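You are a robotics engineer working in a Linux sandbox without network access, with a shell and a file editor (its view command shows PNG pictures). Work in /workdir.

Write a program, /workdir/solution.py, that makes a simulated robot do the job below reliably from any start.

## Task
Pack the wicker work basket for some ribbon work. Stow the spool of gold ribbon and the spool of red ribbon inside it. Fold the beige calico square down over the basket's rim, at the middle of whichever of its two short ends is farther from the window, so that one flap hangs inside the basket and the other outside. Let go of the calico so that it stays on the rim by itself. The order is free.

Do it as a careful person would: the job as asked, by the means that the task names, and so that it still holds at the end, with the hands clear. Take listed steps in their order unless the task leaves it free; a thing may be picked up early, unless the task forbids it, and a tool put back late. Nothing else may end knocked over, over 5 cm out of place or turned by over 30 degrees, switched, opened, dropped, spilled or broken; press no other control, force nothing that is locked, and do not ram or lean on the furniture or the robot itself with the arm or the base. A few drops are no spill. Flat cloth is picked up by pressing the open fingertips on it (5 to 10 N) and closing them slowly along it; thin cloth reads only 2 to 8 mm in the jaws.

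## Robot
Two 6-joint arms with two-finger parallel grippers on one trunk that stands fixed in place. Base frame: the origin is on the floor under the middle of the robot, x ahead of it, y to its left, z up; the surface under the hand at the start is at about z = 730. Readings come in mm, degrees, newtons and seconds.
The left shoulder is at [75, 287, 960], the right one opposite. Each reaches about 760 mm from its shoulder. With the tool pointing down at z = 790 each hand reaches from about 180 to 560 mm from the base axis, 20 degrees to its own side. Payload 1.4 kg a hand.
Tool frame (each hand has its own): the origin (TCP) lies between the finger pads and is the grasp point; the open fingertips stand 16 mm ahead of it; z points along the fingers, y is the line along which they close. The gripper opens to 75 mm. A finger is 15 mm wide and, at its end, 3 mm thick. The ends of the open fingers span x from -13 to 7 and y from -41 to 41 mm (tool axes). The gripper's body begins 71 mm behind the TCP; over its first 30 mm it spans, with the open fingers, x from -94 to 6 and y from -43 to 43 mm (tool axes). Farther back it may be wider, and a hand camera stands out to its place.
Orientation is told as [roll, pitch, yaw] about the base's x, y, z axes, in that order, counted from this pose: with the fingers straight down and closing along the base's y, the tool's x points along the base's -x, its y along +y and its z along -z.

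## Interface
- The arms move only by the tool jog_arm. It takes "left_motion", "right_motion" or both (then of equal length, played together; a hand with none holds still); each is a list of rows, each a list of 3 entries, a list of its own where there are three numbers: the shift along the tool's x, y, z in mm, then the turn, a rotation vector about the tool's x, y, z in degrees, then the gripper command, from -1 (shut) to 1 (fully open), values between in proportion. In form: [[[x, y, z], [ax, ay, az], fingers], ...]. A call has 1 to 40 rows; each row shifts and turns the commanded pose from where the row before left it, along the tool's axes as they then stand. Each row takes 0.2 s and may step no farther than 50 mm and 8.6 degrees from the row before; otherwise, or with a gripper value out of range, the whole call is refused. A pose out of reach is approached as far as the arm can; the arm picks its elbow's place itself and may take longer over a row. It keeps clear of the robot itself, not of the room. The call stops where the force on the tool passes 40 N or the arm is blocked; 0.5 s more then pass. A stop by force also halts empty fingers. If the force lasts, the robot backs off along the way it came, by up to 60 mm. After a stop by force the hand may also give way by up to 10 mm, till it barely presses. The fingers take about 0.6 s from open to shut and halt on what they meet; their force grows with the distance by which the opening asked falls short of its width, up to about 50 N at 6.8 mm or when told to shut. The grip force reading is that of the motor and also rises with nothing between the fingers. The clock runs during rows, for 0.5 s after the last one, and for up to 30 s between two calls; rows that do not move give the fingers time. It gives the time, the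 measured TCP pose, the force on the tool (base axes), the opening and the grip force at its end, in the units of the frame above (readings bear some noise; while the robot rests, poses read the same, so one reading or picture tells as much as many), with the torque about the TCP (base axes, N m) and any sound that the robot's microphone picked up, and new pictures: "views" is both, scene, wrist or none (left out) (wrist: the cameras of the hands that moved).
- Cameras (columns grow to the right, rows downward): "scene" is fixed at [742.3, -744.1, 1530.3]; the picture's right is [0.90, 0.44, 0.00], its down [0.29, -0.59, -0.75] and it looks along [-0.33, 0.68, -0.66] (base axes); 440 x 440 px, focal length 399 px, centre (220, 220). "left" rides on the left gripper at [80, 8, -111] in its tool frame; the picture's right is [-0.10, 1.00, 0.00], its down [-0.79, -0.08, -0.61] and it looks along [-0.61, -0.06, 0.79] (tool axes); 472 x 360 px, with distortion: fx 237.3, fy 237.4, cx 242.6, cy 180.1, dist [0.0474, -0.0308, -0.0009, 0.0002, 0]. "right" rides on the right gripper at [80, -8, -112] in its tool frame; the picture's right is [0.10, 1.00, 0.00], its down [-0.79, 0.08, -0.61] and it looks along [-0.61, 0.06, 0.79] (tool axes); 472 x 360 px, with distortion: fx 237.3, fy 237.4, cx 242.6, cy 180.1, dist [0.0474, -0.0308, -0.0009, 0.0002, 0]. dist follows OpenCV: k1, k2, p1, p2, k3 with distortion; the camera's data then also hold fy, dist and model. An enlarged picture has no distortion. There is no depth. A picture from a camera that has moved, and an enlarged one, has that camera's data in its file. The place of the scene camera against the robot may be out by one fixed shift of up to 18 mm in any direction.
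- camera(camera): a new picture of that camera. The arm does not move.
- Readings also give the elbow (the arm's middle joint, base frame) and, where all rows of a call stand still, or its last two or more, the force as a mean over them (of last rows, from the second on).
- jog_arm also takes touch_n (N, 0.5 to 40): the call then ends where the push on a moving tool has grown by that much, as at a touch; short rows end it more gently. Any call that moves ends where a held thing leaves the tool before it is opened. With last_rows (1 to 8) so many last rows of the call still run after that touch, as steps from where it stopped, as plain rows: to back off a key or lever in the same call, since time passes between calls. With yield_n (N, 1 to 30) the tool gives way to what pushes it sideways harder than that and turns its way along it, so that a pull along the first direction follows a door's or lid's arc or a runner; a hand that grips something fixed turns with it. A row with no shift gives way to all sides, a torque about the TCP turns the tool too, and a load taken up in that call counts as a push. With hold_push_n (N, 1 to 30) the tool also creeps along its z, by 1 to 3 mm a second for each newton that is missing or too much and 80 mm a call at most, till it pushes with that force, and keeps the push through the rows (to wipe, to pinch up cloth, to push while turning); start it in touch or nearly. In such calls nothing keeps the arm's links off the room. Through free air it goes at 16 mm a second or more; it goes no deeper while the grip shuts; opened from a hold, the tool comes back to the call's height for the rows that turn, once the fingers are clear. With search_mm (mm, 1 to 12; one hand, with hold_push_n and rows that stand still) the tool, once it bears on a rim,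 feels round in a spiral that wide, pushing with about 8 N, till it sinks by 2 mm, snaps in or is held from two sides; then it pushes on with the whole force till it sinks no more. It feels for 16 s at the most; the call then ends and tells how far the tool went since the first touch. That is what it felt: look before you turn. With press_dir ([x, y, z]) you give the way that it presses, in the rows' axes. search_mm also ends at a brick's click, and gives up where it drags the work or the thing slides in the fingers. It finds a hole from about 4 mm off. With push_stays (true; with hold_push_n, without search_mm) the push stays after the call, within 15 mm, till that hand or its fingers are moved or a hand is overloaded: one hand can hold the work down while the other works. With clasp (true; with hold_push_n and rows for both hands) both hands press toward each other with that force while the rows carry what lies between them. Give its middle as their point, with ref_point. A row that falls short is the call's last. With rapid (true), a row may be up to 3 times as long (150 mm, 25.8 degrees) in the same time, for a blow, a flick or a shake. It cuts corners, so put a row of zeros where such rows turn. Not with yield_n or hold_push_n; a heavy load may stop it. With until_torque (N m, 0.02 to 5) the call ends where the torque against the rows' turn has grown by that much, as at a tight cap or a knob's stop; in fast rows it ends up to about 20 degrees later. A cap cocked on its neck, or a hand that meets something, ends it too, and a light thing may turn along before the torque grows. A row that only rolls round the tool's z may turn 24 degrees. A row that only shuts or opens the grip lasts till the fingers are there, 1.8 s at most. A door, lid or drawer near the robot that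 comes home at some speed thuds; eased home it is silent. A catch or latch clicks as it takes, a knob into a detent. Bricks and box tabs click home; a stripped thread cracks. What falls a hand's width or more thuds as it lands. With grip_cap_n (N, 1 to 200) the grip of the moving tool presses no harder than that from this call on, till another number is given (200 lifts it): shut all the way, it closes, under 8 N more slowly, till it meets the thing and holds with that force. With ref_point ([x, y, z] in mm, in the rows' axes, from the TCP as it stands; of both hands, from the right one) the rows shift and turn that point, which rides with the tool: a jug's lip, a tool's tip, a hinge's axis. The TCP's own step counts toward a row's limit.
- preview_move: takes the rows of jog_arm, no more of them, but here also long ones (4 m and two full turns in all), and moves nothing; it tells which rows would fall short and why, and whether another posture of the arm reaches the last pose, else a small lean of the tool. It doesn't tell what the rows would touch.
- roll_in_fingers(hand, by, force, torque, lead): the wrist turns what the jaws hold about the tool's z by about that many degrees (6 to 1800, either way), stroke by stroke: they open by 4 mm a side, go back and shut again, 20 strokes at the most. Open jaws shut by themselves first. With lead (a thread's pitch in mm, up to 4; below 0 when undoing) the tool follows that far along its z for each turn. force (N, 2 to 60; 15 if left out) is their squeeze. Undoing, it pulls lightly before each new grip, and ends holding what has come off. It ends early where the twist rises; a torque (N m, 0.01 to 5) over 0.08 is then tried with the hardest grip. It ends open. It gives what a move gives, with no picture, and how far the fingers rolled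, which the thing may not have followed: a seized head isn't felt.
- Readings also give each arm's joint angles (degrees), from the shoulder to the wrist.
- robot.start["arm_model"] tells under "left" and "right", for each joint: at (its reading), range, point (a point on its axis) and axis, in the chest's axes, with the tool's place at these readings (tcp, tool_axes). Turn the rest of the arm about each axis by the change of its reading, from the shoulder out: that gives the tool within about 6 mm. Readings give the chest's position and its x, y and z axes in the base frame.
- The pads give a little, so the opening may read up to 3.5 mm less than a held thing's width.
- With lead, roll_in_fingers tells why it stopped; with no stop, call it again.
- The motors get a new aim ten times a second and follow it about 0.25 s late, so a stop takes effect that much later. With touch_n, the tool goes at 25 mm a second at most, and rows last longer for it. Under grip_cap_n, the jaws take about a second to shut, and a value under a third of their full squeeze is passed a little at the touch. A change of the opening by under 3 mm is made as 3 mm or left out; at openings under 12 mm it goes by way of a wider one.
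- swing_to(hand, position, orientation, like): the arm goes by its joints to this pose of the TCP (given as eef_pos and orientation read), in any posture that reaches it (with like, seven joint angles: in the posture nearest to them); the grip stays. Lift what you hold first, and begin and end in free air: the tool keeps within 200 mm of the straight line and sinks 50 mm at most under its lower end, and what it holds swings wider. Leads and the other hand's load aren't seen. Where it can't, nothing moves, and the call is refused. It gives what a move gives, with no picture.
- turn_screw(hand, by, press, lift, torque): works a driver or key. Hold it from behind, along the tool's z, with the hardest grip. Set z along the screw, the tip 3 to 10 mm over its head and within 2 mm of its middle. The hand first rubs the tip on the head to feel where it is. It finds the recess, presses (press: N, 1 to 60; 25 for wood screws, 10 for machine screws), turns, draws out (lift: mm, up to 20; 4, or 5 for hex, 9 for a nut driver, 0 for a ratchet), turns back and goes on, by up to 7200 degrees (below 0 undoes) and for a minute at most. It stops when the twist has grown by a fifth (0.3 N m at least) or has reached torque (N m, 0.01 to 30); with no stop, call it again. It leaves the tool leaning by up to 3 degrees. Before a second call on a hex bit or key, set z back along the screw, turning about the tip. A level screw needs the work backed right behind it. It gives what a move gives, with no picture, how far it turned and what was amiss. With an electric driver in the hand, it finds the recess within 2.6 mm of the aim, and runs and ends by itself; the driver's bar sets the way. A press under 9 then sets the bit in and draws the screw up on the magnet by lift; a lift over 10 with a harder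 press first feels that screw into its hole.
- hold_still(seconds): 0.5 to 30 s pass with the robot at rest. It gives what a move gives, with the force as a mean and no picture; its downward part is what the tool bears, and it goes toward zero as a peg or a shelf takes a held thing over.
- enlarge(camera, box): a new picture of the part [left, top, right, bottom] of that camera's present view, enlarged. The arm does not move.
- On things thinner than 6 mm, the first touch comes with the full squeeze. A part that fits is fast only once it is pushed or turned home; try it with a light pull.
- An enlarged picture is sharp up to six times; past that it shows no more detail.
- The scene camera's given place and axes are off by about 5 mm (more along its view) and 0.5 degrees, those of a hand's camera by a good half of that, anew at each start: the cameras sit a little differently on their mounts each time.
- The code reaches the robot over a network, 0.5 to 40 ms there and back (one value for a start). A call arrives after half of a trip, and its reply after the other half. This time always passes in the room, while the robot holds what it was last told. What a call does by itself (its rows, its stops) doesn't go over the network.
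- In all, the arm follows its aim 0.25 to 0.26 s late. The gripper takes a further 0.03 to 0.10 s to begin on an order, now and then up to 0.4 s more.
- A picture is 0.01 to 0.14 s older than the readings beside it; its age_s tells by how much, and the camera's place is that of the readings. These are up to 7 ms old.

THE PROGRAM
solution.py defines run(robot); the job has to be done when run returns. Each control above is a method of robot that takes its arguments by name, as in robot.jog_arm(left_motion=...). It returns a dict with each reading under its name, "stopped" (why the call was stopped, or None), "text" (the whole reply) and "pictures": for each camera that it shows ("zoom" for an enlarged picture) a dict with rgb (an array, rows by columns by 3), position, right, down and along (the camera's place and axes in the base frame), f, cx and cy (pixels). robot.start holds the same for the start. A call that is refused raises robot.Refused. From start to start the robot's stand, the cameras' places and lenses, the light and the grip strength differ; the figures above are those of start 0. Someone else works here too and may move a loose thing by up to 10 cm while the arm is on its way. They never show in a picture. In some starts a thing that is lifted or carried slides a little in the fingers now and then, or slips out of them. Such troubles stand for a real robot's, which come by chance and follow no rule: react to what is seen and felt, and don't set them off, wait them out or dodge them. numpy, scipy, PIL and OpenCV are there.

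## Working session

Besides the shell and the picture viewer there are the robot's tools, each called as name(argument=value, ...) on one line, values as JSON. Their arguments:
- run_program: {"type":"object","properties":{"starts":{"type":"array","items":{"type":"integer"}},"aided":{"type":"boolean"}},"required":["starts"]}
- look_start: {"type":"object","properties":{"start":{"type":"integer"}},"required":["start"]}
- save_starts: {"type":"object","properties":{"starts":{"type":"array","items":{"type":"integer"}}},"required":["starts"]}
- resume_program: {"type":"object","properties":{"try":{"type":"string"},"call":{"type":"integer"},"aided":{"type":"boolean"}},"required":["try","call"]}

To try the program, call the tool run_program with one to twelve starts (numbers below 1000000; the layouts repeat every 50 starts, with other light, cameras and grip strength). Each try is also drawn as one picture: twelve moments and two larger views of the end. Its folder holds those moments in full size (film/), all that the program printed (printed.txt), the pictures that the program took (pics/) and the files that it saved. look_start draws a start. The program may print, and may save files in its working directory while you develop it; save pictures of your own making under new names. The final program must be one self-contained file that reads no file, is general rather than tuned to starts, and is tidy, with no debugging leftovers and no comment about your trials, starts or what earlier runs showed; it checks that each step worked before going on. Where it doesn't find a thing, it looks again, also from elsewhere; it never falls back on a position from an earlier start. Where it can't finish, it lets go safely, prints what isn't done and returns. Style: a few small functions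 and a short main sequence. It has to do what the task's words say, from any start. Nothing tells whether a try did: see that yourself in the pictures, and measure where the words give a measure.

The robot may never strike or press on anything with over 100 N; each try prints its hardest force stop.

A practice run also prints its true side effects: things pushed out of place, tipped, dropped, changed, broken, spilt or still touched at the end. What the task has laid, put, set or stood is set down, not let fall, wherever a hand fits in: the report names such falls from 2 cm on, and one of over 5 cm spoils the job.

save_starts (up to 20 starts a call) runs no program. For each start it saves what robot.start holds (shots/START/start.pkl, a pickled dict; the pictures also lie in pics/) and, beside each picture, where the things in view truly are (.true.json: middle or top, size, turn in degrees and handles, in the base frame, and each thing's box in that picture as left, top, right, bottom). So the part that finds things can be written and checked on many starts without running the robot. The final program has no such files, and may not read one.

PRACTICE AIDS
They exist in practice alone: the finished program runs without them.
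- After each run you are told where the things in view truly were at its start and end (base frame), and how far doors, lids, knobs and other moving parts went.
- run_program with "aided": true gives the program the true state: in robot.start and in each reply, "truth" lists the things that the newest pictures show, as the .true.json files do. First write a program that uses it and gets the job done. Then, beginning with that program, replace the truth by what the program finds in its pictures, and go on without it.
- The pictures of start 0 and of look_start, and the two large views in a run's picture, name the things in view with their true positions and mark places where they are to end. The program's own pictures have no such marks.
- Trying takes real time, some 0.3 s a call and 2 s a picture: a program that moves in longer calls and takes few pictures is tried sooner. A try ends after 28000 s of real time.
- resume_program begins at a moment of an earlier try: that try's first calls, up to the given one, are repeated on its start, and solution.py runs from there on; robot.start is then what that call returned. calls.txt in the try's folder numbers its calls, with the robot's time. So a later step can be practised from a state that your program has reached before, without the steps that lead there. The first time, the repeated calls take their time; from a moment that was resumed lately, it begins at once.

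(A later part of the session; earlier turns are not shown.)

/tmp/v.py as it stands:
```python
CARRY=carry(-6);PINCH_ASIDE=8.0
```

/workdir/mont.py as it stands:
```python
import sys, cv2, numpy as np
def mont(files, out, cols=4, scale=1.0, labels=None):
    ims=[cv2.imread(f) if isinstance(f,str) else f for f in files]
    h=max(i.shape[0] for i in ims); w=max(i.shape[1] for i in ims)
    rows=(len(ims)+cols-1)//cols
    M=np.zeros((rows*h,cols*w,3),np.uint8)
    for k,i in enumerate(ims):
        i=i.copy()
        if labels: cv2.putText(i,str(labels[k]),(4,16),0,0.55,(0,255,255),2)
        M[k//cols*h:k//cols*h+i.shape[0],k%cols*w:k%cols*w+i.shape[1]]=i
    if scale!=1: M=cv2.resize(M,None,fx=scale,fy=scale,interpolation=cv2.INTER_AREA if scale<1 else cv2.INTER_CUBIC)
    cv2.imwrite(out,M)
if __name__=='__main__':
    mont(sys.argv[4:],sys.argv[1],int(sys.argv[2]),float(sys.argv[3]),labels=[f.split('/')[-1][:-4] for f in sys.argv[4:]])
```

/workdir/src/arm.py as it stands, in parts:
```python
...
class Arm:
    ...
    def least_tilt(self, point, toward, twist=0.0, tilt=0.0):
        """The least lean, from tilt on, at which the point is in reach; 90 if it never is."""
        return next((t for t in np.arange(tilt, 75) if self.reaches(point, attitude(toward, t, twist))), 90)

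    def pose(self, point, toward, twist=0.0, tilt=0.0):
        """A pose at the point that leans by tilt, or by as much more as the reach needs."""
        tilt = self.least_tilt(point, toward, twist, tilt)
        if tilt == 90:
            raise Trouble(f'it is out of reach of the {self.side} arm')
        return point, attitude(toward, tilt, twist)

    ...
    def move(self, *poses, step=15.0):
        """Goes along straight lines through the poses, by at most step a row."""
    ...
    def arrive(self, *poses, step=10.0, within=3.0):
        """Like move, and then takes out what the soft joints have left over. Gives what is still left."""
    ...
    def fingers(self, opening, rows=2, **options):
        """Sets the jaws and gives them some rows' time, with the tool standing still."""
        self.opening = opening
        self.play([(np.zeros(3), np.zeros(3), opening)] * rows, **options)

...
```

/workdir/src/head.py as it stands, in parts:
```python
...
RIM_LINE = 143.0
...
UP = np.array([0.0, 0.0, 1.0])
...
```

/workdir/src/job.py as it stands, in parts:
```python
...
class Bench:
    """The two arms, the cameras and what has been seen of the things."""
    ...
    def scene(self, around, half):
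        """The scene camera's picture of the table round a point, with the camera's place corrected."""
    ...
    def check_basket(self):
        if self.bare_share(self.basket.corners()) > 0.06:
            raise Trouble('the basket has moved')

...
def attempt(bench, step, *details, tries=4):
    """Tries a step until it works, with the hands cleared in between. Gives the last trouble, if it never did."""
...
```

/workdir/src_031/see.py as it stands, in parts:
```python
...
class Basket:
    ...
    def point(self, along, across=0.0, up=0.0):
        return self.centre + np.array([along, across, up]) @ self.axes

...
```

```bash
cd /workdir; cat src/job.py; cat src/dev.py; cat b.sh mk.py xb2.sh src/exp_f2.py
```

```text
# ---------------------------------------------------------------- finding things

class Bench:
    """The two arms, the cameras and what has been seen of the things."""

    def __init__(self, robot):
        self.robot = robot
        self.left, self.right = Arm(robot, 'left'), Arm(robot, 'right')
        self.scene_offset = np.zeros(3)
        self.window = None  # its bearing
        self.basket = self.first_seen = self.home = None  # the basket now, at first, and before it was slid
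        self.spools = {}  # colour: its middle and axis, as last seen on the table
        self.stowed = {}  # colour: its middle, in the basket's own axes
        self.sighted, self.handled = set(), set()  # what a hand has measured where it is now, and what one has touched
        self.misses = []  # where a spool stood, and the grasp that did not get it
        self.left_error = np.zeros(3)  # where the left hand measures things, less where the scene camera does
        self.drift = 0.0  # how far left of its aim the basket ends when it is slid
        self.pinch_tilt, self.pinched_edge = -6.0, None

    def scene(self, around, half):
        """The scene camera's picture of the table round a point, with the camera's place corrected."""
        whole = self.robot.start['pictures']['scene']
        corners = [at_height(around - self.scene_offset + half * heading(a), z) for a in range(0, 360, 30) for z in (TABLE, RIM)]
        pixels, size = project(whole, corners), np.array(whole['rgb'].shape[1::-1])
        low = np.clip(pixels.min(0), 0, size - 80)
        high = np.clip(pixels.max(0), low + 80, size)
        picture = self.robot.enlarge(camera='scene', box=[int(v) for v in (*low, *high)])['pictures']['zoom']
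        return dict(picture, position=picture['position'] + self.scene_offset)

    def search(self, name, seek, enough, likely, half=450):
        """Looks round the likely place and then over the whole work area.

        The scene camera looks first and, failing that, each hand's: once for a guess and again closely.
        """
        for around, half in ((likely, half), (WORK_AREA, 450)):
            for arm in (None, *sorted((self.left, self.right), key=lambda arm: apart(arm.shoulder, around))):
                look = arm.overview if arm else self.scene
                guess = seek(look(around, half), around, half)[1]
                found = seek(look(guess, 220), guess, min(half, 260))
                if arm:
                    arm.park()
                if found[0] > enough:
                    return found[1:]
        raise Trouble(f'{name} is not to be seen')

    def find_basket(self):
        self.basket = self.search('the basket', basket_in, 0.42, self.basket.centre if self.basket else WORK_AREA)[1]
        self.first_seen = self.first_seen or self.basket
        return self.basket

    def bare_share(self, corners):
        """How much bare table shows where a thing with these corners was seen. An arm in the way adds nothing."""
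        view = View(self.scene(corners.mean(0), 220), corners.mean(0), 260)
        return mean_under(view.stuff('wood'), cv2.erode(view.silhouette(corners), np.ones((7, 7))))

    def check_basket(self):
        if self.bare_share(self.basket.corners()) > 0.06:
            raise Trouble('the basket has moved')

    def find_spool(self, colour):
        """The spool's middle and axis. Once it has been handled it may lie on its side, near where the hand was."""
        handled = colour in self.handled
        axes = [UP] + [heading(a) for a in range(0, 180, 10) if handled]
        likely = self.spools[colour][0] if colour in self.spools else WORK_AREA
        seek = lambda *where: spool_in(*where, colour, axes)
        found = self.search(f'the {colour} spool', seek, 0.42, likely, 150 if handled else 450)
        if colour not in self.sighted or apart(found[0], likely) > 45:
            self.spools[colour] = found
            self.sighted.discard(colour)
        return self.spools[colour]


def find_window(bench):
    """Looks round the room with the hand cameras for the window's bearing."""
    for arm, toward in ((bench.left, -10), (bench.right, 0), (bench.left, 60), (bench.right, -60)):
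        arm.travel((at_height(arm.shoulder + 420 * heading(toward), 1180), attitude(toward, 80)))
        share, direction = window_in(arm.picture())
        arm.park()
        if share > 0.02:
            bench.window = direction
            return
    raise Trouble('the window is not to be seen')


def sight_spool(arm, colour, middle, toward, tilt):
    """Hovers behind a standing spool until two looks agree. Gives its top as this hand measures it."""
    top, last = at_height(middle, TABLE + SPOOL_HEIGHT), None
    axes = attitude(toward, min(tilt, 38))
    hover = lambda back: arm.near(top - back * axes[:, 2], axes)
    arm.travel(hover(130))
    for _ in range(8):
        arm.move(hover(75))
        fit, top = spool_top_in(arm.picture(), top, colour)
        if fit < 0.42 or abs(top[2] - TABLE - SPOOL_HEIGHT) > 45:
            raise Trouble('no spool stands where it was seen')
        if last is not None and np.linalg.norm(top - last) < 4:
            return top
        last = top
    raise Trouble('the spool does not keep still')


def align_scene_camera(bench):
    """Corrects the scene camera's place by a spool that both it and the right hand see."""
    arm = bench.right

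    def scene_sighting(middle):
        picture = bench.scene(middle, 120)
        fit, top = flange_in(picture, at_height(middle, TABLE + SPOOL_HEIGHT))
        ray = top - picture['position']
        return fit, top + ray * (TABLE + SPOOL_HEIGHT - top[2]) / ray[2]

    for colour in COLOURS:
        middle, _ = bench.find_spool(colour)
        fit, before = scene_sighting(middle)
        if fit > 0.6:
            top = sight_spool(arm, colour, middle, arm.facing(middle), 32)
            arm.park()
            fit, after = scene_sighting(top)
            if fit < 0.6 or apart(before, after) > 5:
                raise Trouble('the spool has moved')
            bench.scene_offset = at_height(bench.scene_offset + top - after, 0)
            bench.spools.clear()
            return


# ---------------------------------------------------------------- the calico

PINCH_FROM_EDGE = JAWS / 2 + 7
PINCH_ASIDE = 18.0  # the fingers are wedges that widen to the right, so the tips belong left of the middle


def hover_over_calico(bench):
    """Brings the open left hand low over the middle of the calico's edge next to the basket.

    Gives the spot under the hand and how far that is from the edge.
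    """
    arm, basket = bench.left, bench.basket
    points = bench.search('the calico', lambda *where: calico_in(*where, basket), 0.15, basket.point(-300))[1]
    bare, flat = bench.bare_share(points), 'calico' not in bench.handled
    if bare > 0.5:
        raise Trouble('the table is bare where the calico seemed to lie')
    along, across, _ = basket.local(points).T
    near, far = np.percentile(along, [1, 99])
    seen = edge = max(far, near + CALICO_SIDE * flat)  # the basket may hide this edge from the scene camera
    for look in range(4):
        pinch = min(edge - PINCH_FROM_EDGE, -BASKET_HALF[0] - 55)
        spot = at_height(basket.point(pinch, np.percentile(across, [3, 97]).mean() + PINCH_ASIDE), TABLE)
        if look == 0:
            arm.travel(arm.pose(spot + 150 * UP, basket.yaw, -90, bench.pinch_tilt))
        arm.arrive(arm.pose(spot + 38 * UP, basket.yaw, -90, bench.pinch_tilt), step=15)
        ahead = calico_edge_in(arm.picture(), spot, basket.axes[0], 12)
        if ahead is None:
            raise Trouble("the calico's edge is not where it was seen")
        edge, before = pinch + ahead, edge
        if abs(edge - before) < 4:
            break
    if bench.bare_share(points) > bare + 0.06:
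        raise Trouble('the calico has moved')
    if flat:
        bench.left_error = np.clip(edge - seen, -20, 20) * basket.axes[0]
    return spot, ahead


def pinch_calico(bench):
    """Presses the fingertips on the calico, closes them slowly along it and lifts the fold that they gather.

    Gives the length of cloth behind the pinch. A miss drags the calico along with the one fingertip
    that bore on it, which tells how to lean the hand next time.
    """
    arm, yaw = bench.left, bench.basket.yaw
    spot, from_edge = hover_over_calico(bench)
    edge = spot @ heading(yaw) + from_edge
    if bench.pinched_edge is not None:
        bench.pinch_tilt = np.clip(bench.pinch_tilt - 4 * np.sign(edge - bench.pinched_edge), -14, 6)
    above = lambda height: arm.pose(spot + height * UP, yaw, -90, bench.pinch_tilt)
    arm.move(above(20), step=8)
    bench.handled.add('calico')
    arm.fingers(JAWS, 7, hold_push_n=8)
    arm.opening = 0
    arm.play([(np.zeros(3), np.zeros(3), opening) for opening in [*np.linspace(JAWS, 0, 23)[1:], 0]], hold_push_n=8)
    arm.way_back = [above(120), above(35)]
    tail = 110 + (calico_edge_in(arm.picture(), at_height(arm.pos - 110 * heading(yaw), TABLE), -heading(yaw), 70) or 40)
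    arm.move((arm.pos + 50 * UP, arm.axes))
    bench.pinched_edge = edge if arm.width < 0.8 else None
    if arm.width < 0.8:
        raise Trouble('the pinch took no cloth')
    return tail


def fold_over_rim(bench, tail):
    """Draws the pinched calico up the near wall and down into the basket, and lets go.

    On the way up the fingers lean back as far as they can, so that the cloth's corners droop ahead of it.
    """
    arm, basket = bench.left, bench.basket
    radius = np.clip(tail - 93, 42, 67)  # from the rim to the pinch, for two equal flaps

    def tips_at(inward, up, lean=10):
        tips = basket.point(inward - RIM_LINE, PINCH_ASIDE / 3, up) + bench.left_error
        axes = arm.pose(tips + 10 * UP, basket.yaw, -90, lean)[1]
        return arm.pose(tips - 16 * axes[:, 2], basket.yaw, -90, lean)

    tilt = arm.least_tilt(basket.point(radius - RIM_LINE) + bench.left_error, basket.yaw, -90, 10)
    end = min(130, 180 - tilt - np.degrees(np.arcsin(32 * np.cos(np.radians(tilt)) / radius)))
    arc = [tips_at(radius * np.sin(a), radius * np.cos(a)) for a in np.radians([37, *np.linspace(60, end, 4)])]
    way_out = [tips_at(radius, 15), tips_at(radius - 10, 80)]
    arm.move(tips_at(-90, 40, -20))
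    bench.check_basket()
    arm.move(tips_at(-45, radius + 21, -20), tips_at(-5, radius + 28, -20))
    arm.move(tips_at(radius / 2, radius + 25, -20))
    arm.arrive(arc[0], within=5)
    arm.arrive(*arc[1:], within=5)
    arm.way_back = []
    arm.fingers(20)
    arm.move(*way_out, step=12)


def calico_hangs(bench):
    """Whether the calico covers the middle of the near rim, with a fair part of it outside.

    The rest of the square then has to hang inside.
    """
    arm, basket = bench.left, bench.basket
    rim = [basket.point(inward - RIM_LINE, across) for inward in (-7, 7) for across in (-35, 35)]
    view = View(bench.scene(basket.point(-RIM_LINE), 150), basket.point(-RIM_LINE), 80)
    bare = mean_under(view.stuff('wicker'), view.silhouette(rim))
    arm.travel(arm.pose(basket.point(-RIM_LINE - 90, 0, 100), basket.yaw, 0, 12))
    flap = flap_in(arm.picture(), basket)
    arm.park()
    if bare < 0.5 and flap < 40:
        raise Trouble('too little of it hangs outside')
    return bare < 0.5 and flap < 245


def hang_calico(bench):
    basket = bench.find_basket()
    if bench.window is None:
        find_window(bench)
    if heading(bench.window) @ basket.axes[0] < 0:
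        raise Trouble('the end farther from the window is out of reach')
    if 'calico' not in bench.handled or not calico_hangs(bench):
        fold_over_rim(bench, pinch_calico(bench))
        bench.left.park()
        bench.find_basket()
        if not calico_hangs(bench):
            raise Trouble('the calico does not hang on the rim')


# ---------------------------------------------------------------- the basket

def slide_basket(bench, goal):
    """One stroke toward the goal, with the rim held at the near end or, to go sideways, at the left side."""
    arm, basket = bench.left, bench.basket
    along, across, _ = np.abs(basket.local(goal.centre))
    by_side = across > along and arm.least_tilt(basket.point(0, BASKET_HALF[1]), basket.yaw) < 40
    handle, twist, opening = ((0, BASKET_HALF[1] - 4, -12), 0, 48) if by_side else ((-RIM_LINE - 6, 0, -12), -90, 64)
    held = lambda place: place.point(*handle) + bench.left_error
    lean_for = lambda *places: max(arm.least_tilt(held(place) + 6 * UP, place.yaw, twist) for place in places)
    if lean_for(basket, goal) > 28 and along > 150:
        goal = basket.toward(goal, 130 / along)
    aim = Basket(goal.point(0, -bench.drift), goal.yaw)
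    start, end, tilt = held(basket), held(aim), lean_for(basket, aim)
    grip, release = arm.pose(start, basket.yaw, twist, tilt), arm.pose(end, goal.yaw, twist, tilt)
    arm.opening = opening
    arm.travel(arm.near(start + 130 * UP, grip[1]))
    arm.arrive(arm.near(start + 55 * UP, grip[1]), step=15, within=5)
    bench.check_basket()
    if arm.arrive(grip) > 8:
        raise Trouble('the hand has met something')
    arm.fingers(0, 3, grip_cap_n=20)
    if not 5 < arm.width < 40:
        raise Trouble('the jaws did not take the rim')
    bench.home = bench.home or basket
    arm.arrive((start + 6 * UP, grip[1]), (end + 6 * UP, release[1]), release, step=9, within=4)
    arm.move((arm.pos + 12 * heading(bearing(start - end)), arm.axes))  # eases the soft wrist, or it springs on
    arm.fingers(opening)
    arm.move((arm.pos - 70 * arm.axes[:, 2], arm.axes))
    arm.park()
    bench.drift = np.clip(bench.drift + 0.7 * goal.local(bench.find_basket().centre)[1], -20, 20)


def place_for_packing(bench, colour):
    """Where the basket is best packed: where it is, or drawn past the spools to where the calico lay."""
    now, first = bench.basket, bench.first_seen
    waiting = {other: middle for other, (middle, _) in bench.spools.items() if other not in bench.stowed}
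    gap = lambda place: min(place.outside(middle) for middle in waiting.values()) - SPOOL_RADIUS

    def cost(place):
        trial, stowing = copy.copy(bench), 0
        trial.basket, trial.stowed = place, dict(bench.stowed)
        for weight, other in zip((1, 0.5), sorted(waiting, key=lambda other: other != colour)):
            plan = plan_pick(trial, other)
            stowing += weight * plan.cost
            if plan.grasp:
                trial.stowed[other] = place.local(plan.spot)
        if place is now:
            return stowing
        least = min(gap(now.toward(place, part)) for part in (0.3, 0.5, 0.75, 1))
        effort = (45 if bench.home else 20) + 0.02 * apart(place.centre, now.centre) + max(0, first.local(place.centre)[1] - 30)
        return stowing + effort + max(0, 20 - least) + 500 * (least < min(gap(now), 12) - 4)

    places = [Basket(first.point(-pull, aside), first.yaw) for pull in range(0, 241, 20) for aside in range(0, 76, 15)]
    return min([now] + [place for place in places if place.point(-RIM_LINE)[0] > 295 and apart(place.centre, now.centre) > 20], key=cost)
< truncated lines 305-353 >
...tanding one across its top flange, a lying one across its core.

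    A standing spool that the hand has tipped since it took it lands on its edge and rocks back from there.
    """

    def __init__(self, arm, toward, tilt, twist, standing, tipped=0.0):
        self.arm, self.toward, self.tilt, self.twist, self.standing = arm, toward, tilt, twist, standing
        self.axes = attitude(toward, tilt, twist)
        top = (SPOOL_HEIGHT / 2 + min(8, 0.5 * abs(tipped))) * UP - 1.3 * tipped * heading(toward)
        self.hold = top - self.axes @ FLANGE_IN_JAWS if standing else -self.axes @ CORE_IN_JAWS

    def at(self, middle, back=0.0, up=0.0):
        """The hand's pose for a spool with this middle, or so far back and up from it."""
        return middle + self.hold - back * heading(self.toward) + up * UP, self.axes

    def approach(self, middle, run_up):
        """The poses before the hold: level from behind a flange, so that it centres itself, else along the fingers."""
        if self.standing:
            return [self.arm.near(*self.at(middle, run_up, 50)), self.at(middle, run_up)]
        return [self.at(middle, d * np.sin(np.radians(self.tilt)), d * np.cos(np.radians(self.tilt))) for d in (110, 55)]


def plan_place(bench, colour, held):
    """The best free spot in the basket, with the grasp turned so that it reaches there and keeps clear.

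    The first spool belongs beyond the middle, so that the hand need not reach over it with the second.
    """
    best, arm, wanted = NO_PLAN, held.arm, -52 if bench.stowed else 28
    for spot in sorted(SPOTS, key=lambda spot: abs(spot[0] - wanted)):
        middle = at_height(bench.basket.point(*spot), FLOOR + SPOOL_HEIGHT / 2)
        room = min([apart(spot, other) - 2 * SPOOL_RADIUS for other in bench.stowed.values()] + [28])
        for turn, change in itertools.product((0, -15, 15), sorted(range(-27, 28, 3), key=abs)):
            cost = 0.4 * abs(spot[0] - wanted) + 1.5 * (28 - room) + 0.3 * abs(turn) + abs(change) + 2 * max(0, held.tilt + change - 34)
            if room > 12 and cost < best.cost:
                grasp = Grasp(arm, arm.facing(middle) + turn, held.tilt + change, held.twist, held.standing, change)
                if arm.reaches(*grasp.at(middle)):
                    cost += crowding(bench, colour, grasp.at(middle), grasp.at(middle, 15, 30))
                    if cost < best.cost:
                        best = Plan(cost, grasp, 0, middle)
    return best


def pick_cost(bench, colour, grasp, run_up):
    """Low for a grasp that leans little, keeps clear, has the spool in sight and has not failed before."""
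    arm, middle = grasp.arm, bench.spools[colour][0]
    approach = grasp.approach(middle, run_up)
    sight = np.linspace(middle, approach[-1][0] + grasp.axes @ HAND_CAMERA, 14)
    hidden = np.any((bench.basket.outside(sight) < 8) & (sight[:, 2] < RIM))
    misses = sum(apart(place, middle) < 25 and old.arm is arm and abs(old.toward - grasp.toward) < 15 for place, old in bench.misses)
    strain = grasp.tilt + 2 * max(0, grasp.tilt - 36) + 0.3 * abs(grasp.toward - arm.facing(middle)) + 0.1 * abs(grasp.twist)
    unaligned = arm.sign * (3 if grasp.standing else 30)  # the scene camera is aligned with the right hand
    return strain + unaligned - 0.4 * run_up + crowding(bench, colour, *approach, grasp.at(middle)) + 70 * hidden + 30 * misses


def plan_pick(bench, colour, arms=None):
    """The best grasp that also reaches on to a free spot in the basket."""
    middle, axis = bench.spools[colour]
    best, standing = NO_PLAN, axis[2] > 0.5
    for arm in arms or (bench.right, bench.left):
        picks = [NO_PLAN]
        for toward in arm.facing(middle) + np.arange(-30, 31, 10):
            for tilt in range(32 if standing else 16, 72, 2):
                twist = 0 if standing else (90 - bearing(axis @ attitude(toward, tilt))) % 180 - 90
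                grasp = Grasp(arm, toward, tilt, twist, standing)
                if arm.reaches(*grasp.at(middle)):
                    picks += [Plan(pick_cost(bench, colour, grasp, run_up), grasp, run_up, None) for run_up in (42, 22)]
                    break
        pick = min(picks, key=lambda plan: plan.cost)
        place = plan_place(bench, colour, pick.grasp) if pick.grasp else NO_PLAN
        if place.grasp and pick.cost + place.cost < best.cost:
            best = Plan(pick.cost + place.cost, pick.grasp, pick.run_up, place.spot)
    return best


def pick_spool(bench, colour, plan):
    """Takes the spool and lifts it higher than the rim. Gives the grasp and the error of the hand's readings."""
    (cost, grasp, run_up, _), arm = plan, plan.grasp.arm
    seen = middle = bench.spools[colour][0]
    if grasp.standing:
        seen = sight_spool(arm, colour, middle, grasp.toward, grasp.tilt) - SPOOL_HEIGHT / 2 * UP
        bench.spools[colour] = at_height(seen, middle[2]), UP
        bench.sighted.add(colour)
        cost, grasp, run_up, _ = plan_pick(bench, colour, [arm])
    else:
        arm.travel(arm.near(*grasp.at(middle, 40, 150)))
    moved = apart(seen, middle) > 25
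    if grasp is None or moved and cost > plan.cost + 20:
        raise Trouble('the spool has moved')
    bench.sighted.discard(colour)
    bench.handled.add(colour)
    if arm.arrive(*grasp.approach(seen, run_up)) > 8:
        raise Trouble('the hand has met something')
    if grasp.standing:
        fit, aside = ribbon_in(arm.picture(), seen, colour)
        if fit < 0.3 or abs(aside) > 16:
            raise Trouble('the spool is not ahead of the jaws')
    arm.arrive(grasp.at(seen), step=8)
    arm.fingers(0, 5, grip_cap_n=16)
    if arm.width < (62 if grasp.standing else 45):
        raise Trouble('the jaws did not take the spool')
    lift = [arm.near(*grasp.at(seen, back, up)) for back, up in ((0, 25), (15, 122))]
    arm.way_back = [*lift[::-1], grasp.at(seen)]
    arm.move(*lift)
    return grasp, (seen - middle) * [not moved, not moved, 1]


def place_spool(bench, colour, held, error):
    """Sets the held spool down on the basket's floor, lets go and looks that it stays there."""
    arm = held.arm
    bench.check_basket()
    _, grasp, _, middle = plan_place(bench, colour, held)
    bench.spools[colour], goal = (middle, UP), middle + error
    above = lambda back, up: arm.pose(grasp.at(goal, back, up)[0], grasp.toward, grasp.twist, grasp.tilt)
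    arm.arrive(above(5, 112), step=18, within=6)
    arm.way_back.insert(0, above(5, 112))
    if colour in LOOSE_ENDS:  # held high over the basket, the spool draws its ribbon in over the rim
        high = grasp.at(goal, 0, RIM - FLOOR + LOOSE_ENDS[colour])[0]
        tilt = min(arm.least_tilt(high, grasp.toward, grasp.twist, grasp.tilt), 62)
        arm.move(arm.near(high, attitude(grasp.toward, tilt, grasp.twist)), above(5, 112), step=18)
    bench.check_basket()
    arm.arrive(above(0, 25), step=12)
    arm.arrive(grasp.at(goal, 0, -3), step=6, within=4)
    arm.way_back = []
    arm.fingers(JAWS, 3)
    arm.move(above(8, 50), arm.near(*grasp.at(goal, 40, 85)), step=10)
    picture = arm.picture()
    fit, found = flange_in(picture, goal + SPOOL_HEIGHT / 2 * UP) if held.standing else (ribbon_in(picture, goal, colour)[0], goal)
    if fit > 0.42 and bench.basket.outside(found - error) < -30:
        bench.stowed[colour] = bench.basket.local(found - error)
    arm.park()


def stow_spool(bench, colour):
    """Stows the spool wherever it is now: after a mishap it may lie on its side, or in the basket already."""
    for again in (False, True):
        if colour in bench.stowed:
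            return
        middle, _ = bench.find_spool(colour)
        if bench.find_basket().outside(middle) < -20:
            bench.stowed[colour] = bench.basket.local(middle)
            return
        if again:
            raise Trouble('the spool did not stay in the basket')
        bring_basket(bench, colour)
        plan = plan_pick(bench, colour)
        if not plan.grasp:
            raise Trouble('no hand gets it into the basket')
        try:
            held = pick_spool(bench, colour, plan)
        except Trouble:
            bench.misses.append((middle, plan.grasp))
            raise
        place_spool(bench, colour, *held)


# ---------------------------------------------------------------- the job

def attempt(bench, step, *details, tries=4):
    """Tries a step until it works, with the hands cleared in between. Gives the last trouble, if it never did."""
    for _ in range(tries):
        try:
            return step(bench, *details)
        except (Trouble, bench.robot.Refused) as error:
            trouble = str(error)
        for arm in (bench.left, bench.right) * 2:
            try:
                arm.withdraw()
            except (Trouble, bench.robot.Refused):
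                pass
    return trouble


def survey(bench):
    for arm in (bench.left, bench.right):
        arm.park()
    align_scene_camera(bench)
    for colour in COLOURS:
        bench.find_spool(colour)


def run(robot):
    bench = Bench(robot)
    attempt(bench, survey)
    troubles = {'calico on the rim': attempt(bench, hang_calico, tries=6)}
    for colour in COLOURS * 2:
        troubles[f'{colour} spool in the basket'] = attempt(bench, stow_spool, colour)
    troubles['basket back in its place'] = attempt(bench, return_basket)
    troubles['calico on the rim'] = attempt(bench, hang_calico, tries=3)
    for part, trouble in troubles.items():
        print(f'NOT DONE: {part}: {trouble}' if trouble else f'done: {part}')

# ================= dev harness
import pickle, builtins
def log(*a):
    with open('log.txt','a') as f: builtins.print(*a,file=f)
class Spy:
    def __init__(s,robot):
        s.r=robot;s.start=robot.start;s.Refused=robot.Refused;s.n=0;s.tag='';s.last=robot.start;s.k=0
    def __getattr__(s,name):
        f=getattr(s.r,name)
        def call(**k):
            import sys
            fr=sys._getframe(1);names=[]
            while fr and len(names)<5 and fr.f_code.co_name not in('run','_run'): names.append(fr.f_code.co_name);fr=fr.f_back
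            tag='<'.join(n for n in names if n not in('play','<listcomp>','<genexpr>'))
            try: r=f(**k)
            except s.Refused as e:
                log('REFUSED',tag,e);raise
            s.n+=1;s.last=r
            if name=='jog_arm':
                for h in('left','right'):
                    if h+'_motion' in k:
                        log(s.n,tag,h[0],'t',r['time'],'n',len(k[h+'_motion']),r[h+'_eef_pos'],r[h+'_orientation'],'F',r[h+'_wrist_force'],'w',r[h+'_gripper_width'],r[h+'_gripper_force'],'q',np.int32(r[h+'_joint angles']).tolist(),r['stopped'] or '',[l for l in r['text'].split('\n') if 'sound' in l or 'short' in l] or '')
            for cam,p in (r.get('pictures') or {}).items():
                s.k+=1
                d={a:b for a,b in r.items() if a not in('pictures','text')};d['pic']=p;d['tag']=tag;d['cam']=k.get('camera',cam)
                pickle.dump(d,open(f'p{s.k:03d}.pkl','wb'));log(s.n,'   pic',s.k,d['cam'],tag)
            return r
        return call
def _ti(self,*a):
    Exception.__init__(self,*a);log('TROUBLE',*a)
Trouble.__init__=_ti
def _wrap(name):
    f=globals()[name]
    def g(*a,**k):
        r=f(*a,**k)
        def sh(v):
            if isinstance(v,Basket): return (int(v.centre[0]),int(v.centre[1]),'yaw',round(float(v.yaw),1))
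            if isinstance(v,Grasp): return (v.arm.side,round(float(v.toward)),v.tilt,round(float(v.twist)),bool(v.standing))
            if isinstance(v,np.ndarray): return np.round(v,1).tolist() if v.size<4 else v.shape
            if isinstance(v,(float,np.floating)): return round(float(v),3)
            return v
        log('      =',name,[x for x in a if isinstance(x,str)],[sh(v) for v in r] if isinstance(r,tuple) else sh(r))
        return r
    globals()[name]=g
for _n in('basket_in','spool_in','flange_in','calico_in','window_in','calico_hangs','calico_edge_in','place_for_packing','pick_spool','ribbon_in','flap_in','pinch_calico'): _wrap(_n)
_bs=Bench.bare_share
def _bs2(self,c):
    r=_bs(self,c);log('      = bare',round(float(r),3));return r
Bench.bare_share=_bs2
_run=run
def run(robot):
    spy=Spy(robot)
    log('START',start_id(robot))
    try: _run(spy)
    except Exception:
        import traceback;log(traceback.format_exc());raise
cd /workdir && python3 mk.py src/head.py src/arm.py src/see.py src/job.py src/dev.py && python3 -c "import ast;ast.parse(open('solution.py').read())" && echo built
import sys,pickle,os
ids={}
for d in os.listdir('shots'):
    s=pickle.load(open(f'shots/{d}/start.pkl','rb'));ids[tuple(float(v) for v in s['left_eef_pos'])]=int(d)
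src=''.join(open(f).read() for f in sys.argv[1:])
src+=f"\nIDS={ids!r}\ndef start_id(robot): return IDS.get(tuple(robot.start['left_eef_pos']))\n"
open('solution.py','w').write(src)
cd /workdir && echo "$1" > /tmp/v.py && python3 mk.py src/head.py src/arm.py src/see.py src/job.py src/exp_f2.py /tmp/v.py src/dev.py

def fold_over_rim(bench, tail):
    arm, basket = bench.left, bench.basket
    radius = np.clip(tail - 88, 42, 70)
    k=[0]
    def snap():
        if not SNAP: return
        p=bench.scene(basket.point(-190,10,20),130);k[0]+=1
        cv2.imwrite(f's{k[0]:02d}.png',cv2.resize(p['rgb'],(300,270))[:,:,::-1])
    def tips_at(inward, up, lean=10, roll=0, turn=0):
        tips = basket.point(inward - RIM_LINE, PINCH_ASIDE, up) + bench.left_error
        axes = arm.pose(tips + 10 * UP, basket.yaw, -90, lean)[1]
        pos, axes = arm.pose(tips - 16 * axes[:, 2], basket.yaw, -90, lean)
        return pos, Rotation.from_euler('xz',[roll,turn],degrees=True).as_matrix()@axes
    tilt = arm.least_tilt(basket.point(radius - RIM_LINE) + bench.left_error, basket.yaw, -90, 10)
    end = min(130, 180 - tilt - np.degrees(np.arcsin(32 * np.cos(np.radians(tilt)) / radius)))
    arc = [tips_at(radius * np.sin(a), radius * np.cos(a)) for a in np.radians([37, *np.linspace(60, end, 4)])]
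    way_out = [tips_at(radius, 15), tips_at(radius - 10, 80)]
    snap()
    CARRY(arm,tips_at,radius,snap)
    arm.arrive(arc[0], within=5);snap()
    arm.arrive(*arc[1:], within=5)
    arm.way_back = []
    arm.fingers(20)
    arm.move(*way_out, step=12)

def carry(*v):
    def f(arm,tips_at,radius,snap):
        arm.move(tips_at(-90, 40,*v));snap()
        arm.move(tips_at(-45, radius + 17,*v));snap()
        arm.move(tips_at(0, radius + 24,*v));snap()
        arm.move(tips_at(radius / 2, radius + 24,*v))
    return f

def run(robot):
    bench = Bench(robot)
    attempt(bench, survey)
    bench.window=0
    attempt(bench, hang_calico, tries=3)
    arm=bench.left;b=bench.basket
    arm.travel(arm.pose(b.point(-RIM_LINE - 60, 0, 150), b.yaw, 0, 0))
    im=arm.picture()['rgb'];h,w=im.shape[:2]
    cv2.imwrite('s09.png',cv2.resize(im[int(h*.05):int(h*.6),int(w*.25):int(w*.78)][::-1,::-1,::-1],(300,270)))
    arm.park()
SNAP=True
```

```bash
cd /workdir; sed -n 298,360p src/job.py; cat ends.py; cat bal2.py; cat side.py
```

```text
            return stowing
        least = min(gap(now.toward(place, part)) for part in (0.3, 0.5, 0.75, 1))
        effort = (45 if bench.home else 20) + 0.02 * apart(place.centre, now.centre) + max(0, first.local(place.centre)[1] - 30)
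        return stowing + effort + max(0, 20 - least) + 500 * (least < min(gap(now), 12) - 4)

    places = [Basket(first.point(-pull, aside), first.yaw) for pull in range(0, 241, 20) for aside in range(0, 76, 15)]
    return min([now] + [place for place in places if place.point(-RIM_LINE)[0] > 295 and apart(place.centre, now.centre) > 20], key=cost)


def bring_basket(bench, colour):
    for _ in range(3):
        place = place_for_packing(bench, colour)
        if place is bench.basket:
            return
        slide_basket(bench, place)


def return_basket(bench):
    bench.find_basket()
    home = bench.home or bench.basket
    for _ in range(3):
        if apart(bench.basket.centre, home.centre) > 27 or abs(bench.basket.yaw - home.yaw) > 15:
            slide_basket(bench, home)
    if apart(bench.basket.centre, home.centre) > 35 or abs(bench.basket.yaw - home.yaw) > 20:
        raise Trouble('the basket does not come to its place')


# ---------------------------------------------------------------- the spools

SPOTS = list(itertools.product((-68, -52, -36, 12, 28, 48, 68, 88), (-28, 28)))  # in the basket's own axes
FLANGE_IN_JAWS = np.array([-8.0, 0.0, -6.0])
CORE_IN_JAWS = np.array([-12.0, 0.0, 4.0])
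HAND_CAMERA = np.array([80.0, 0.0, -111.0])
HAND_OUTLINE = np.array(
    [[x, y, z] for y in (-41, 41) for z in np.linspace(16, -71, 7) for x in (7, -13 + 0.93 * (z - 16))]
    + [HAND_CAMERA + corner for corner in itertools.product((-15, 15), (-22, 0, 22), (-15, 15))])


def crowding(bench, colour, *poses):
    """A cost that grows as the open hand and its camera near the table, the basket's wall or the other spool."""
    points = np.vstack([pos + HAND_OUTLINE @ axes.T for pos, axes in poses])
    gap = lambda level, top: np.hypot(np.maximum(level, 0), np.maximum(points[:, 2] - top, 0)).min()
    gaps = [gap(np.abs(bench.basket.outside(points) + 9) - 9, RIM), gap(0, TABLE - 8)]
    for other, (middle, _) in bench.spools.items():
        middle = bench.basket.point(*bench.stowed[other]) if other in bench.stowed else middle
        if other != colour:
            gaps.append(gap(np.linalg.norm((points - middle)[:, :2], axis=1) - SPOOL_RADIUS, FLOOR + SPOOL_HEIGHT))
    return 0.4 * max(0, 16 - min(gaps)) ** 2 if min(gaps) > 1 else np.inf


Plan = collections.namedtuple('Plan', 'cost grasp run_up spot')
NO_PLAN = Plan(400, None, 0, None)


class Grasp:
    """A way to hold a spool: a standing one across its top flange, a lying one across its core.

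    A standing spool that the hand has tipped since it took it lands on its edge and rocks back from there.
    """

    def __init__(self, arm, toward, tilt, twist, standing, tipped=0.0):
        self.arm, self.toward, self.tilt, self.twist, self.standing = arm, toward, tilt, twist, standing
        self.axes = attitude(toward, tilt, twist)
import sys,glob,pickle,cv2,re,numpy as np
from mont import mont
# last calico_hangs picture and last basket zoom of each run
ims=[];L=[]
for run in sorted(glob.glob(sys.argv[1]),key=lambda s:int(s.split('start')[-1])):
    last={}
    for f in sorted(glob.glob(run+'/p*.pkl')):
        d=pickle.load(open(f,'rb'))
        if 'calico_hangs' in d['tag'] and d['cam']!='scene': last['h']=d
        if 'find_basket' in d['tag'] and d['cam']=='scene': last['s']=d
    for k in 'sh':
        if k in last:
            im=last[k]['pic']['rgb'][:,:,::-1];h,w=im.shape[:2]
            if k=='h': im=im[int(h*.08):int(h*.68),int(w*.22):int(w*.8)][::-1,::-1]
            else: im=im[int(h*.08):int(h*.92),int(w*.08):int(w*.92)]
            im=np.uint8(255*np.clip(im/np.percentile(im,99.5),0,1)**.8)
            ims.append(cv2.resize(im,(320,240),interpolation=cv2.INTER_AREA));L.append(run.split('start')[-1])
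mont(ims,'view/a.png',int(sys.argv[2]) if len(sys.argv)>2 else 4,float(sys.argv[3]) if len(sys.argv)>3 else 1,L)
import sys,glob,pickle,re,numpy as np,ast
rows=[]
for d in sorted(sum([glob.glob(a) for a in sys.argv[1:]],[])):
    L=open(d+'/log.txt').read()
    fl=float(re.findall(r'= flap_in \[\] ([\d.]+)',L)[0]); tail=int(re.findall(r'= pinch_calico \[\] (\d+)',L)[0])
    k=int(re.search(r'pic (\d+) left picture<calico_hangs',L)[1])
    cal=bas=None
    for n in (k,k-1,k-2,k-3):
        t=pickle.load(open(f'{d}/p{n:03d}.pkl','rb')).get('truth') or []
        for o in t:
            if o['name']=='calico square' and cal is None: cal=o
            if o['name']=='work basket' and bas is None: bas=o
    b=np.array(bas['centre']);m=np.array(cal['centre'])
    P=[]
    for l in L[:L.index('calico_hangs')].split('\n'):
        q=re.search(r'fold_over_rim.* l t \S+ n (\d+) (\[.*?\]) (\[.*?\])',l)
        if q and 'move<' in l and int(q[1])>3:
            p=np.array(ast.literal_eval(q[2]));t=np.radians(ast.literal_eval(q[3])[0])
            P.append((round(p[0]+16*np.sin(t)-b[0]+143),round(p[2]-16*np.cos(t)-820),round(np.degrees(t))))
    r=np.clip(tail-88,42,70)
    print(d[5:],int(b[0]),int(b[1]),'tail',tail,'r',r,'f',int(fl),'bal',int(m[0]-b[0]+143),'side',int(m[1]-b[1]),P[1:-1],'left',tail-int(np.hypot(*P[1][:2])))
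import sys,glob,pickle,re,numpy as np
for d in sorted(sum([glob.glob(a) for a in sys.argv[1:]],[])):
    out=[];last=None
    for f in sorted(glob.glob(d+'/p*.pkl')):
        p=pickle.load(open(f,'rb'))
        if p['cam']!='scene' or 'find_basket' not in p['tag']: continue
        t={o['name']:o for o in p.get('truth') or []}
        if 'calico square' in t and 'work basket' in t:
            b=t['work basket'];c=np.array(t['calico square']['centre'])-b['centre'];y=np.radians(b['yaw'])
            if c[2]<-20: continue
            v=(int(b['centre'][0]),int(b['centre'][1]),int(b['yaw']),round(c[0]*np.cos(y)+c[1]*np.sin(y)+143),round(-c[0]*np.sin(y)+c[1]*np.cos(y)))
            if last is None or abs(v[0]-last[0])+abs(v[1]-last[1])>14: out.append(f'({v[0]},{v[1]},{v[2]}) bal {v[3]} side {v[4]}')
            last=v
    print(d[5:],' | '.join(out))
```

```bash
cd /workdir; python3 ends.py 'runs/034_*' 4 1.05; ls runs | tail -12
```

```text
033_start56
033_start57
034_start58
034_start59
034_start60
034_start61
034_start62
034_start63
034_start64
034_start65
034_start66
034_start67
```

View /workdir/view/a.png

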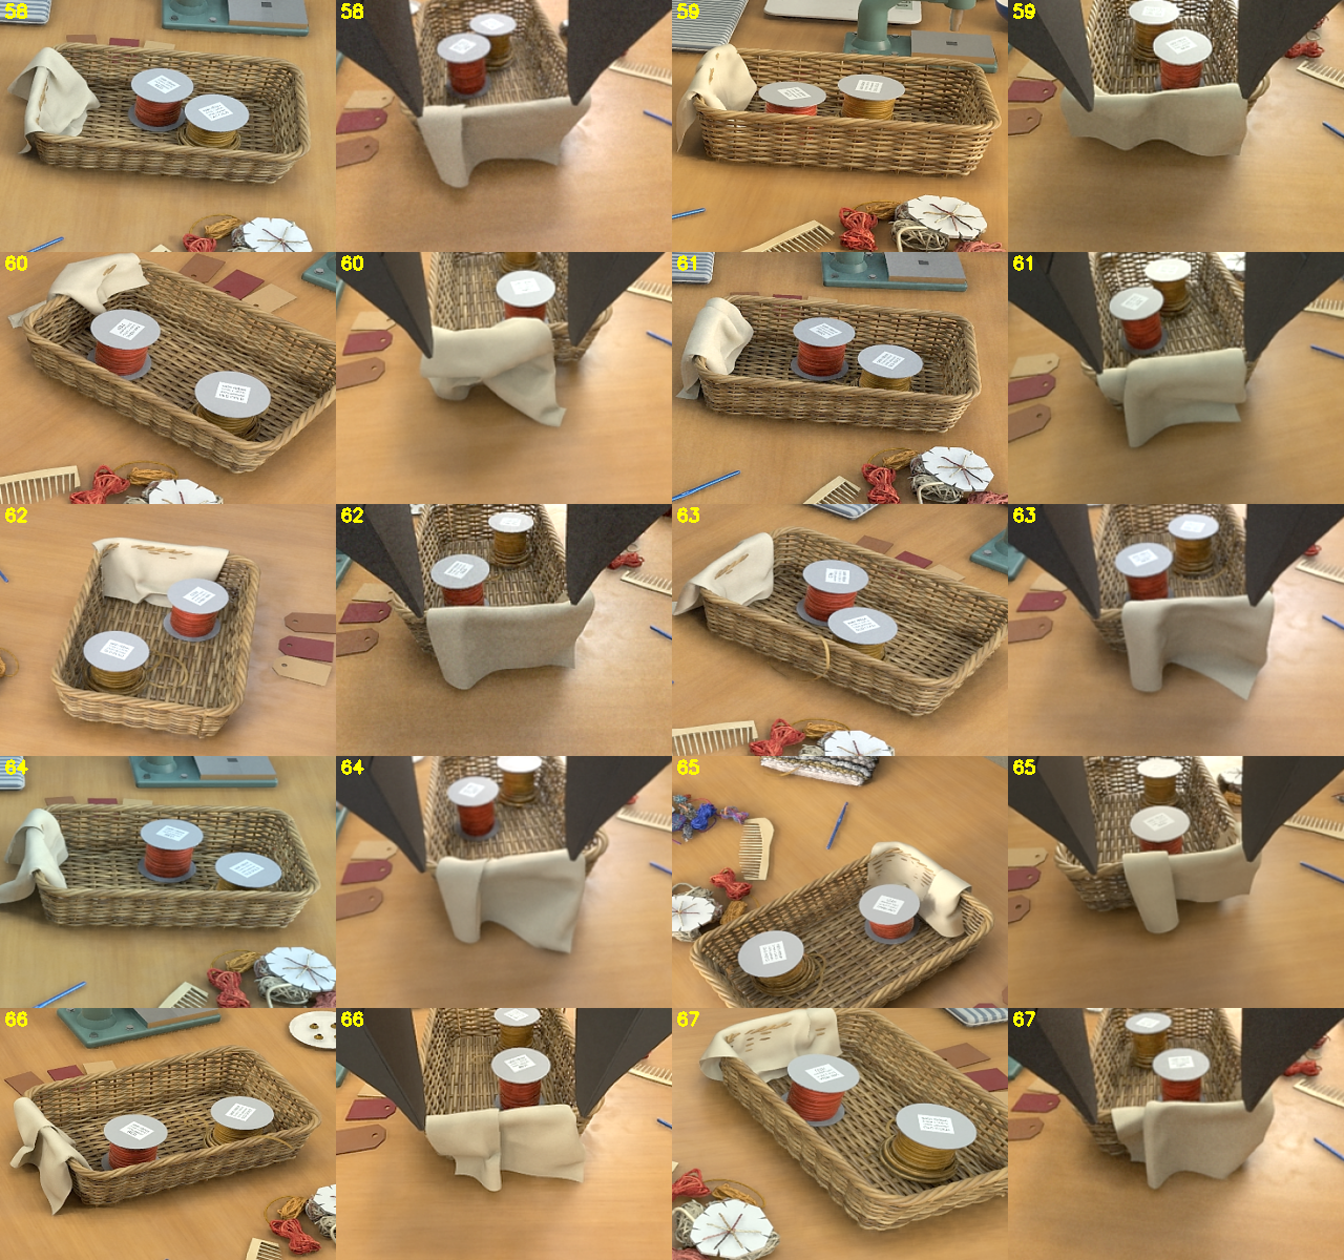

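```bash
cd /workdir; cat > src/exp_f3.py <<'EOF'

def fold_over_rim(bench, tail):
    arm, basket = bench.left, bench.basket
    radius = np.clip(tail - 93, 42, 67)
    k=[0]
    def snap():
        if not SNAP: return
        p=bench.scene(basket.point(-190,10,20),130);k[0]+=1
        cv2.imwrite(f's{k[0]:02d}.png',cv2.resize(p['rgb'],(300,270))[:,:,::-1])
    def tips_at(inward, up, lean=10, aside=None):
        tips = basket.point(inward - RIM_LINE, ASIDE if aside is None else aside, up) + bench.left_error
        axes = arm.pose(tips + 10 * UP, basket.yaw, -90, lean)[1]
        return arm.pose(tips - 16 * axes[:, 2], basket.yaw, -90, lean)
    tilt = arm.least_tilt(basket.point(radius - RIM_LINE) + bench.left_error, basket.yaw, -90, 10)
    end = min(130, 180 - tilt - np.degrees(np.arcsin(32 * np.cos(np.radians(tilt)) / radius)))
    arc = [tips_at(radius * np.sin(a), radius * np.cos(a)) for a in np.radians([37, *np.linspace(60, end, 4)])]
    way_out = [tips_at(radius, 15), tips_at(radius - 10, 80)]
    CARRY(arm,tips_at,radius,snap,bench)
    arm.arrive(arc[0], within=5);snap()
    arm.arrive(*arc[1:], within=5)
    arm.way_back = []
    arm.fingers(20)
    arm.move(*way_out, step=12)

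def single(arm,tips_at,radius,snap,bench):
    arm.move(tips_at(-90, 40,-20))
    bench.check_basket()
    arm.move(tips_at(-45, radius + 17,-20),tips_at(0, radius + 24,-20),tips_at(radius / 2, radius + 24,-20));snap()

def split(arm,tips_at,radius,snap,bench):
    arm.move(tips_at(-90, 40,-20))
    bench.check_basket()
    arm.move(tips_at(-45, radius + 21, -20), tips_at(-5, radius + 28, -20));snap()
    arm.move(tips_at(radius / 2, radius + 25, -20));snap()

def run(robot):
    bench = Bench(robot)
    attempt(bench, survey)
    bench.window=0
    attempt(bench, hang_calico, tries=3)
SNAP=False
ASIDE=6
EOF
cat > xb3.sh <<'EOF'
cd /workdir && echo "$1" > /tmp/v.py && python3 mk.py src/head.py src/arm.py src/see.py src/job.py src/exp_f3.py /tmp/v.py src/dev.py
EOF
bash xb3.sh "CARRY=single"; python3 bal2.py 'runs/034_*' 'runs/033_*' 'runs/032_*'
```

```text
032_start50 705 60 tail 156 r 68 f 54 bal 21 side 2 [(38, 109, 38), (45, 52, 34), (68, -27, 35)] left 41
032_start51 655 110 tail 158 r 70 f 108 bal 8 side 22 [(35, 91, 17), (43, 58, 16), (61, -39, 13)] left 61
032_start52 653 59 tail 124 r 42 f 104 bal 4 side -1 [(3, 57, 14), (26, -20, 13)] left 67
032_start53 605 160 tail 143 r 55 f 146 bal -1 side 28 [(41, 78, 1), (21, 38, 6), (50, -26, 11)] left 55
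032_start54 705 110 tail 167 r 70 f 92 bal 14 side 11 [(38, 101, 29), (52, 55, 28), (68, -38, 27)] left 60
032_start55 655 160 tail 167 r 70 f 128 bal 2 side 21 [(34, 90, 12), (51, 57, 12), (64, -44, 11)] left 71
033_start50 704 60 tail 161 r 70 f 60 bal 6 side -5 [(-1, 106, 31), (49, 56, 37), (66, -28, 36)] left 55
033_start54 705 110 tail 167 r 70 f 90 bal 8 side -5 [(-1, 96, 22), (47, 57, 29), (66, -33, 28)] left 71
033_start56 703 59 tail 143 r 55 f 120 bal -1 side 9 [(-2, 74, 26), (39, 42, 32), (53, -19, 31)] left 69
033_start57 655 110 tail 158 r 70 f 110 bal 5 side 11 [(-9, 82, 9), (45, 60, 17), (55, -41, 13)] left 76
034_start58 655 60 tail 164 r 70 f 92 bal 11 side 4 [(-5, 83, 15), (47, 62, 23), (58, -43, 19)] left 81
034_start59 605 160 tail 160 r 70 f 94 bal 12 side 7 [(2, 92, -3), (51, 48, 9), (64, -42, 10)] left 68
034_start60 705 110 tail 133 r 45 f 126 bal -5 side 17 [(-4, 61, 17), (31, 40, 23), (44, -14, 22)] left 72
034_start61 655 160 tail 157 r 69 f 128 bal 1 side 3 [(-10, 90, 4), (39, 56, 11), (53, -46, 10)] left 67
034_start62 700 57 tail 170 r 70 f 88 bal 12 side 4 [(10, 102, 31), (57, 57, 37), (80, -26, 37)] left 68
034_start63 655 110 tail 178 r 70 f 140 bal -3 side 5 [(-15, 84, 8), (34, 65, 16), (46, -41, 12)] left 93
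034_start64 655 60 tail 155 r 67 f 124 bal 1 side 12 [(-8, 79, 14), (41, 55, 21), (52, -34, 18)] left 76
034_start65 605 160 tail 160 r 70 f 120 bal 14 side -16 [(-4, 93, -3), (50, 46, 10), (62, -31, 11)] left 67
034_start66 705 110 tail 171 r 70 f 144 bal 3 side 1 [(-6, 89, 20), (44, 57, 27), (60, -35, 25)] left 82
034_start67 655 160 tail 173 r 70 f 114 bal 11 side -9 [(0, 84, 6), (52, 68, 16), (59, -46, 11)] left 89
```

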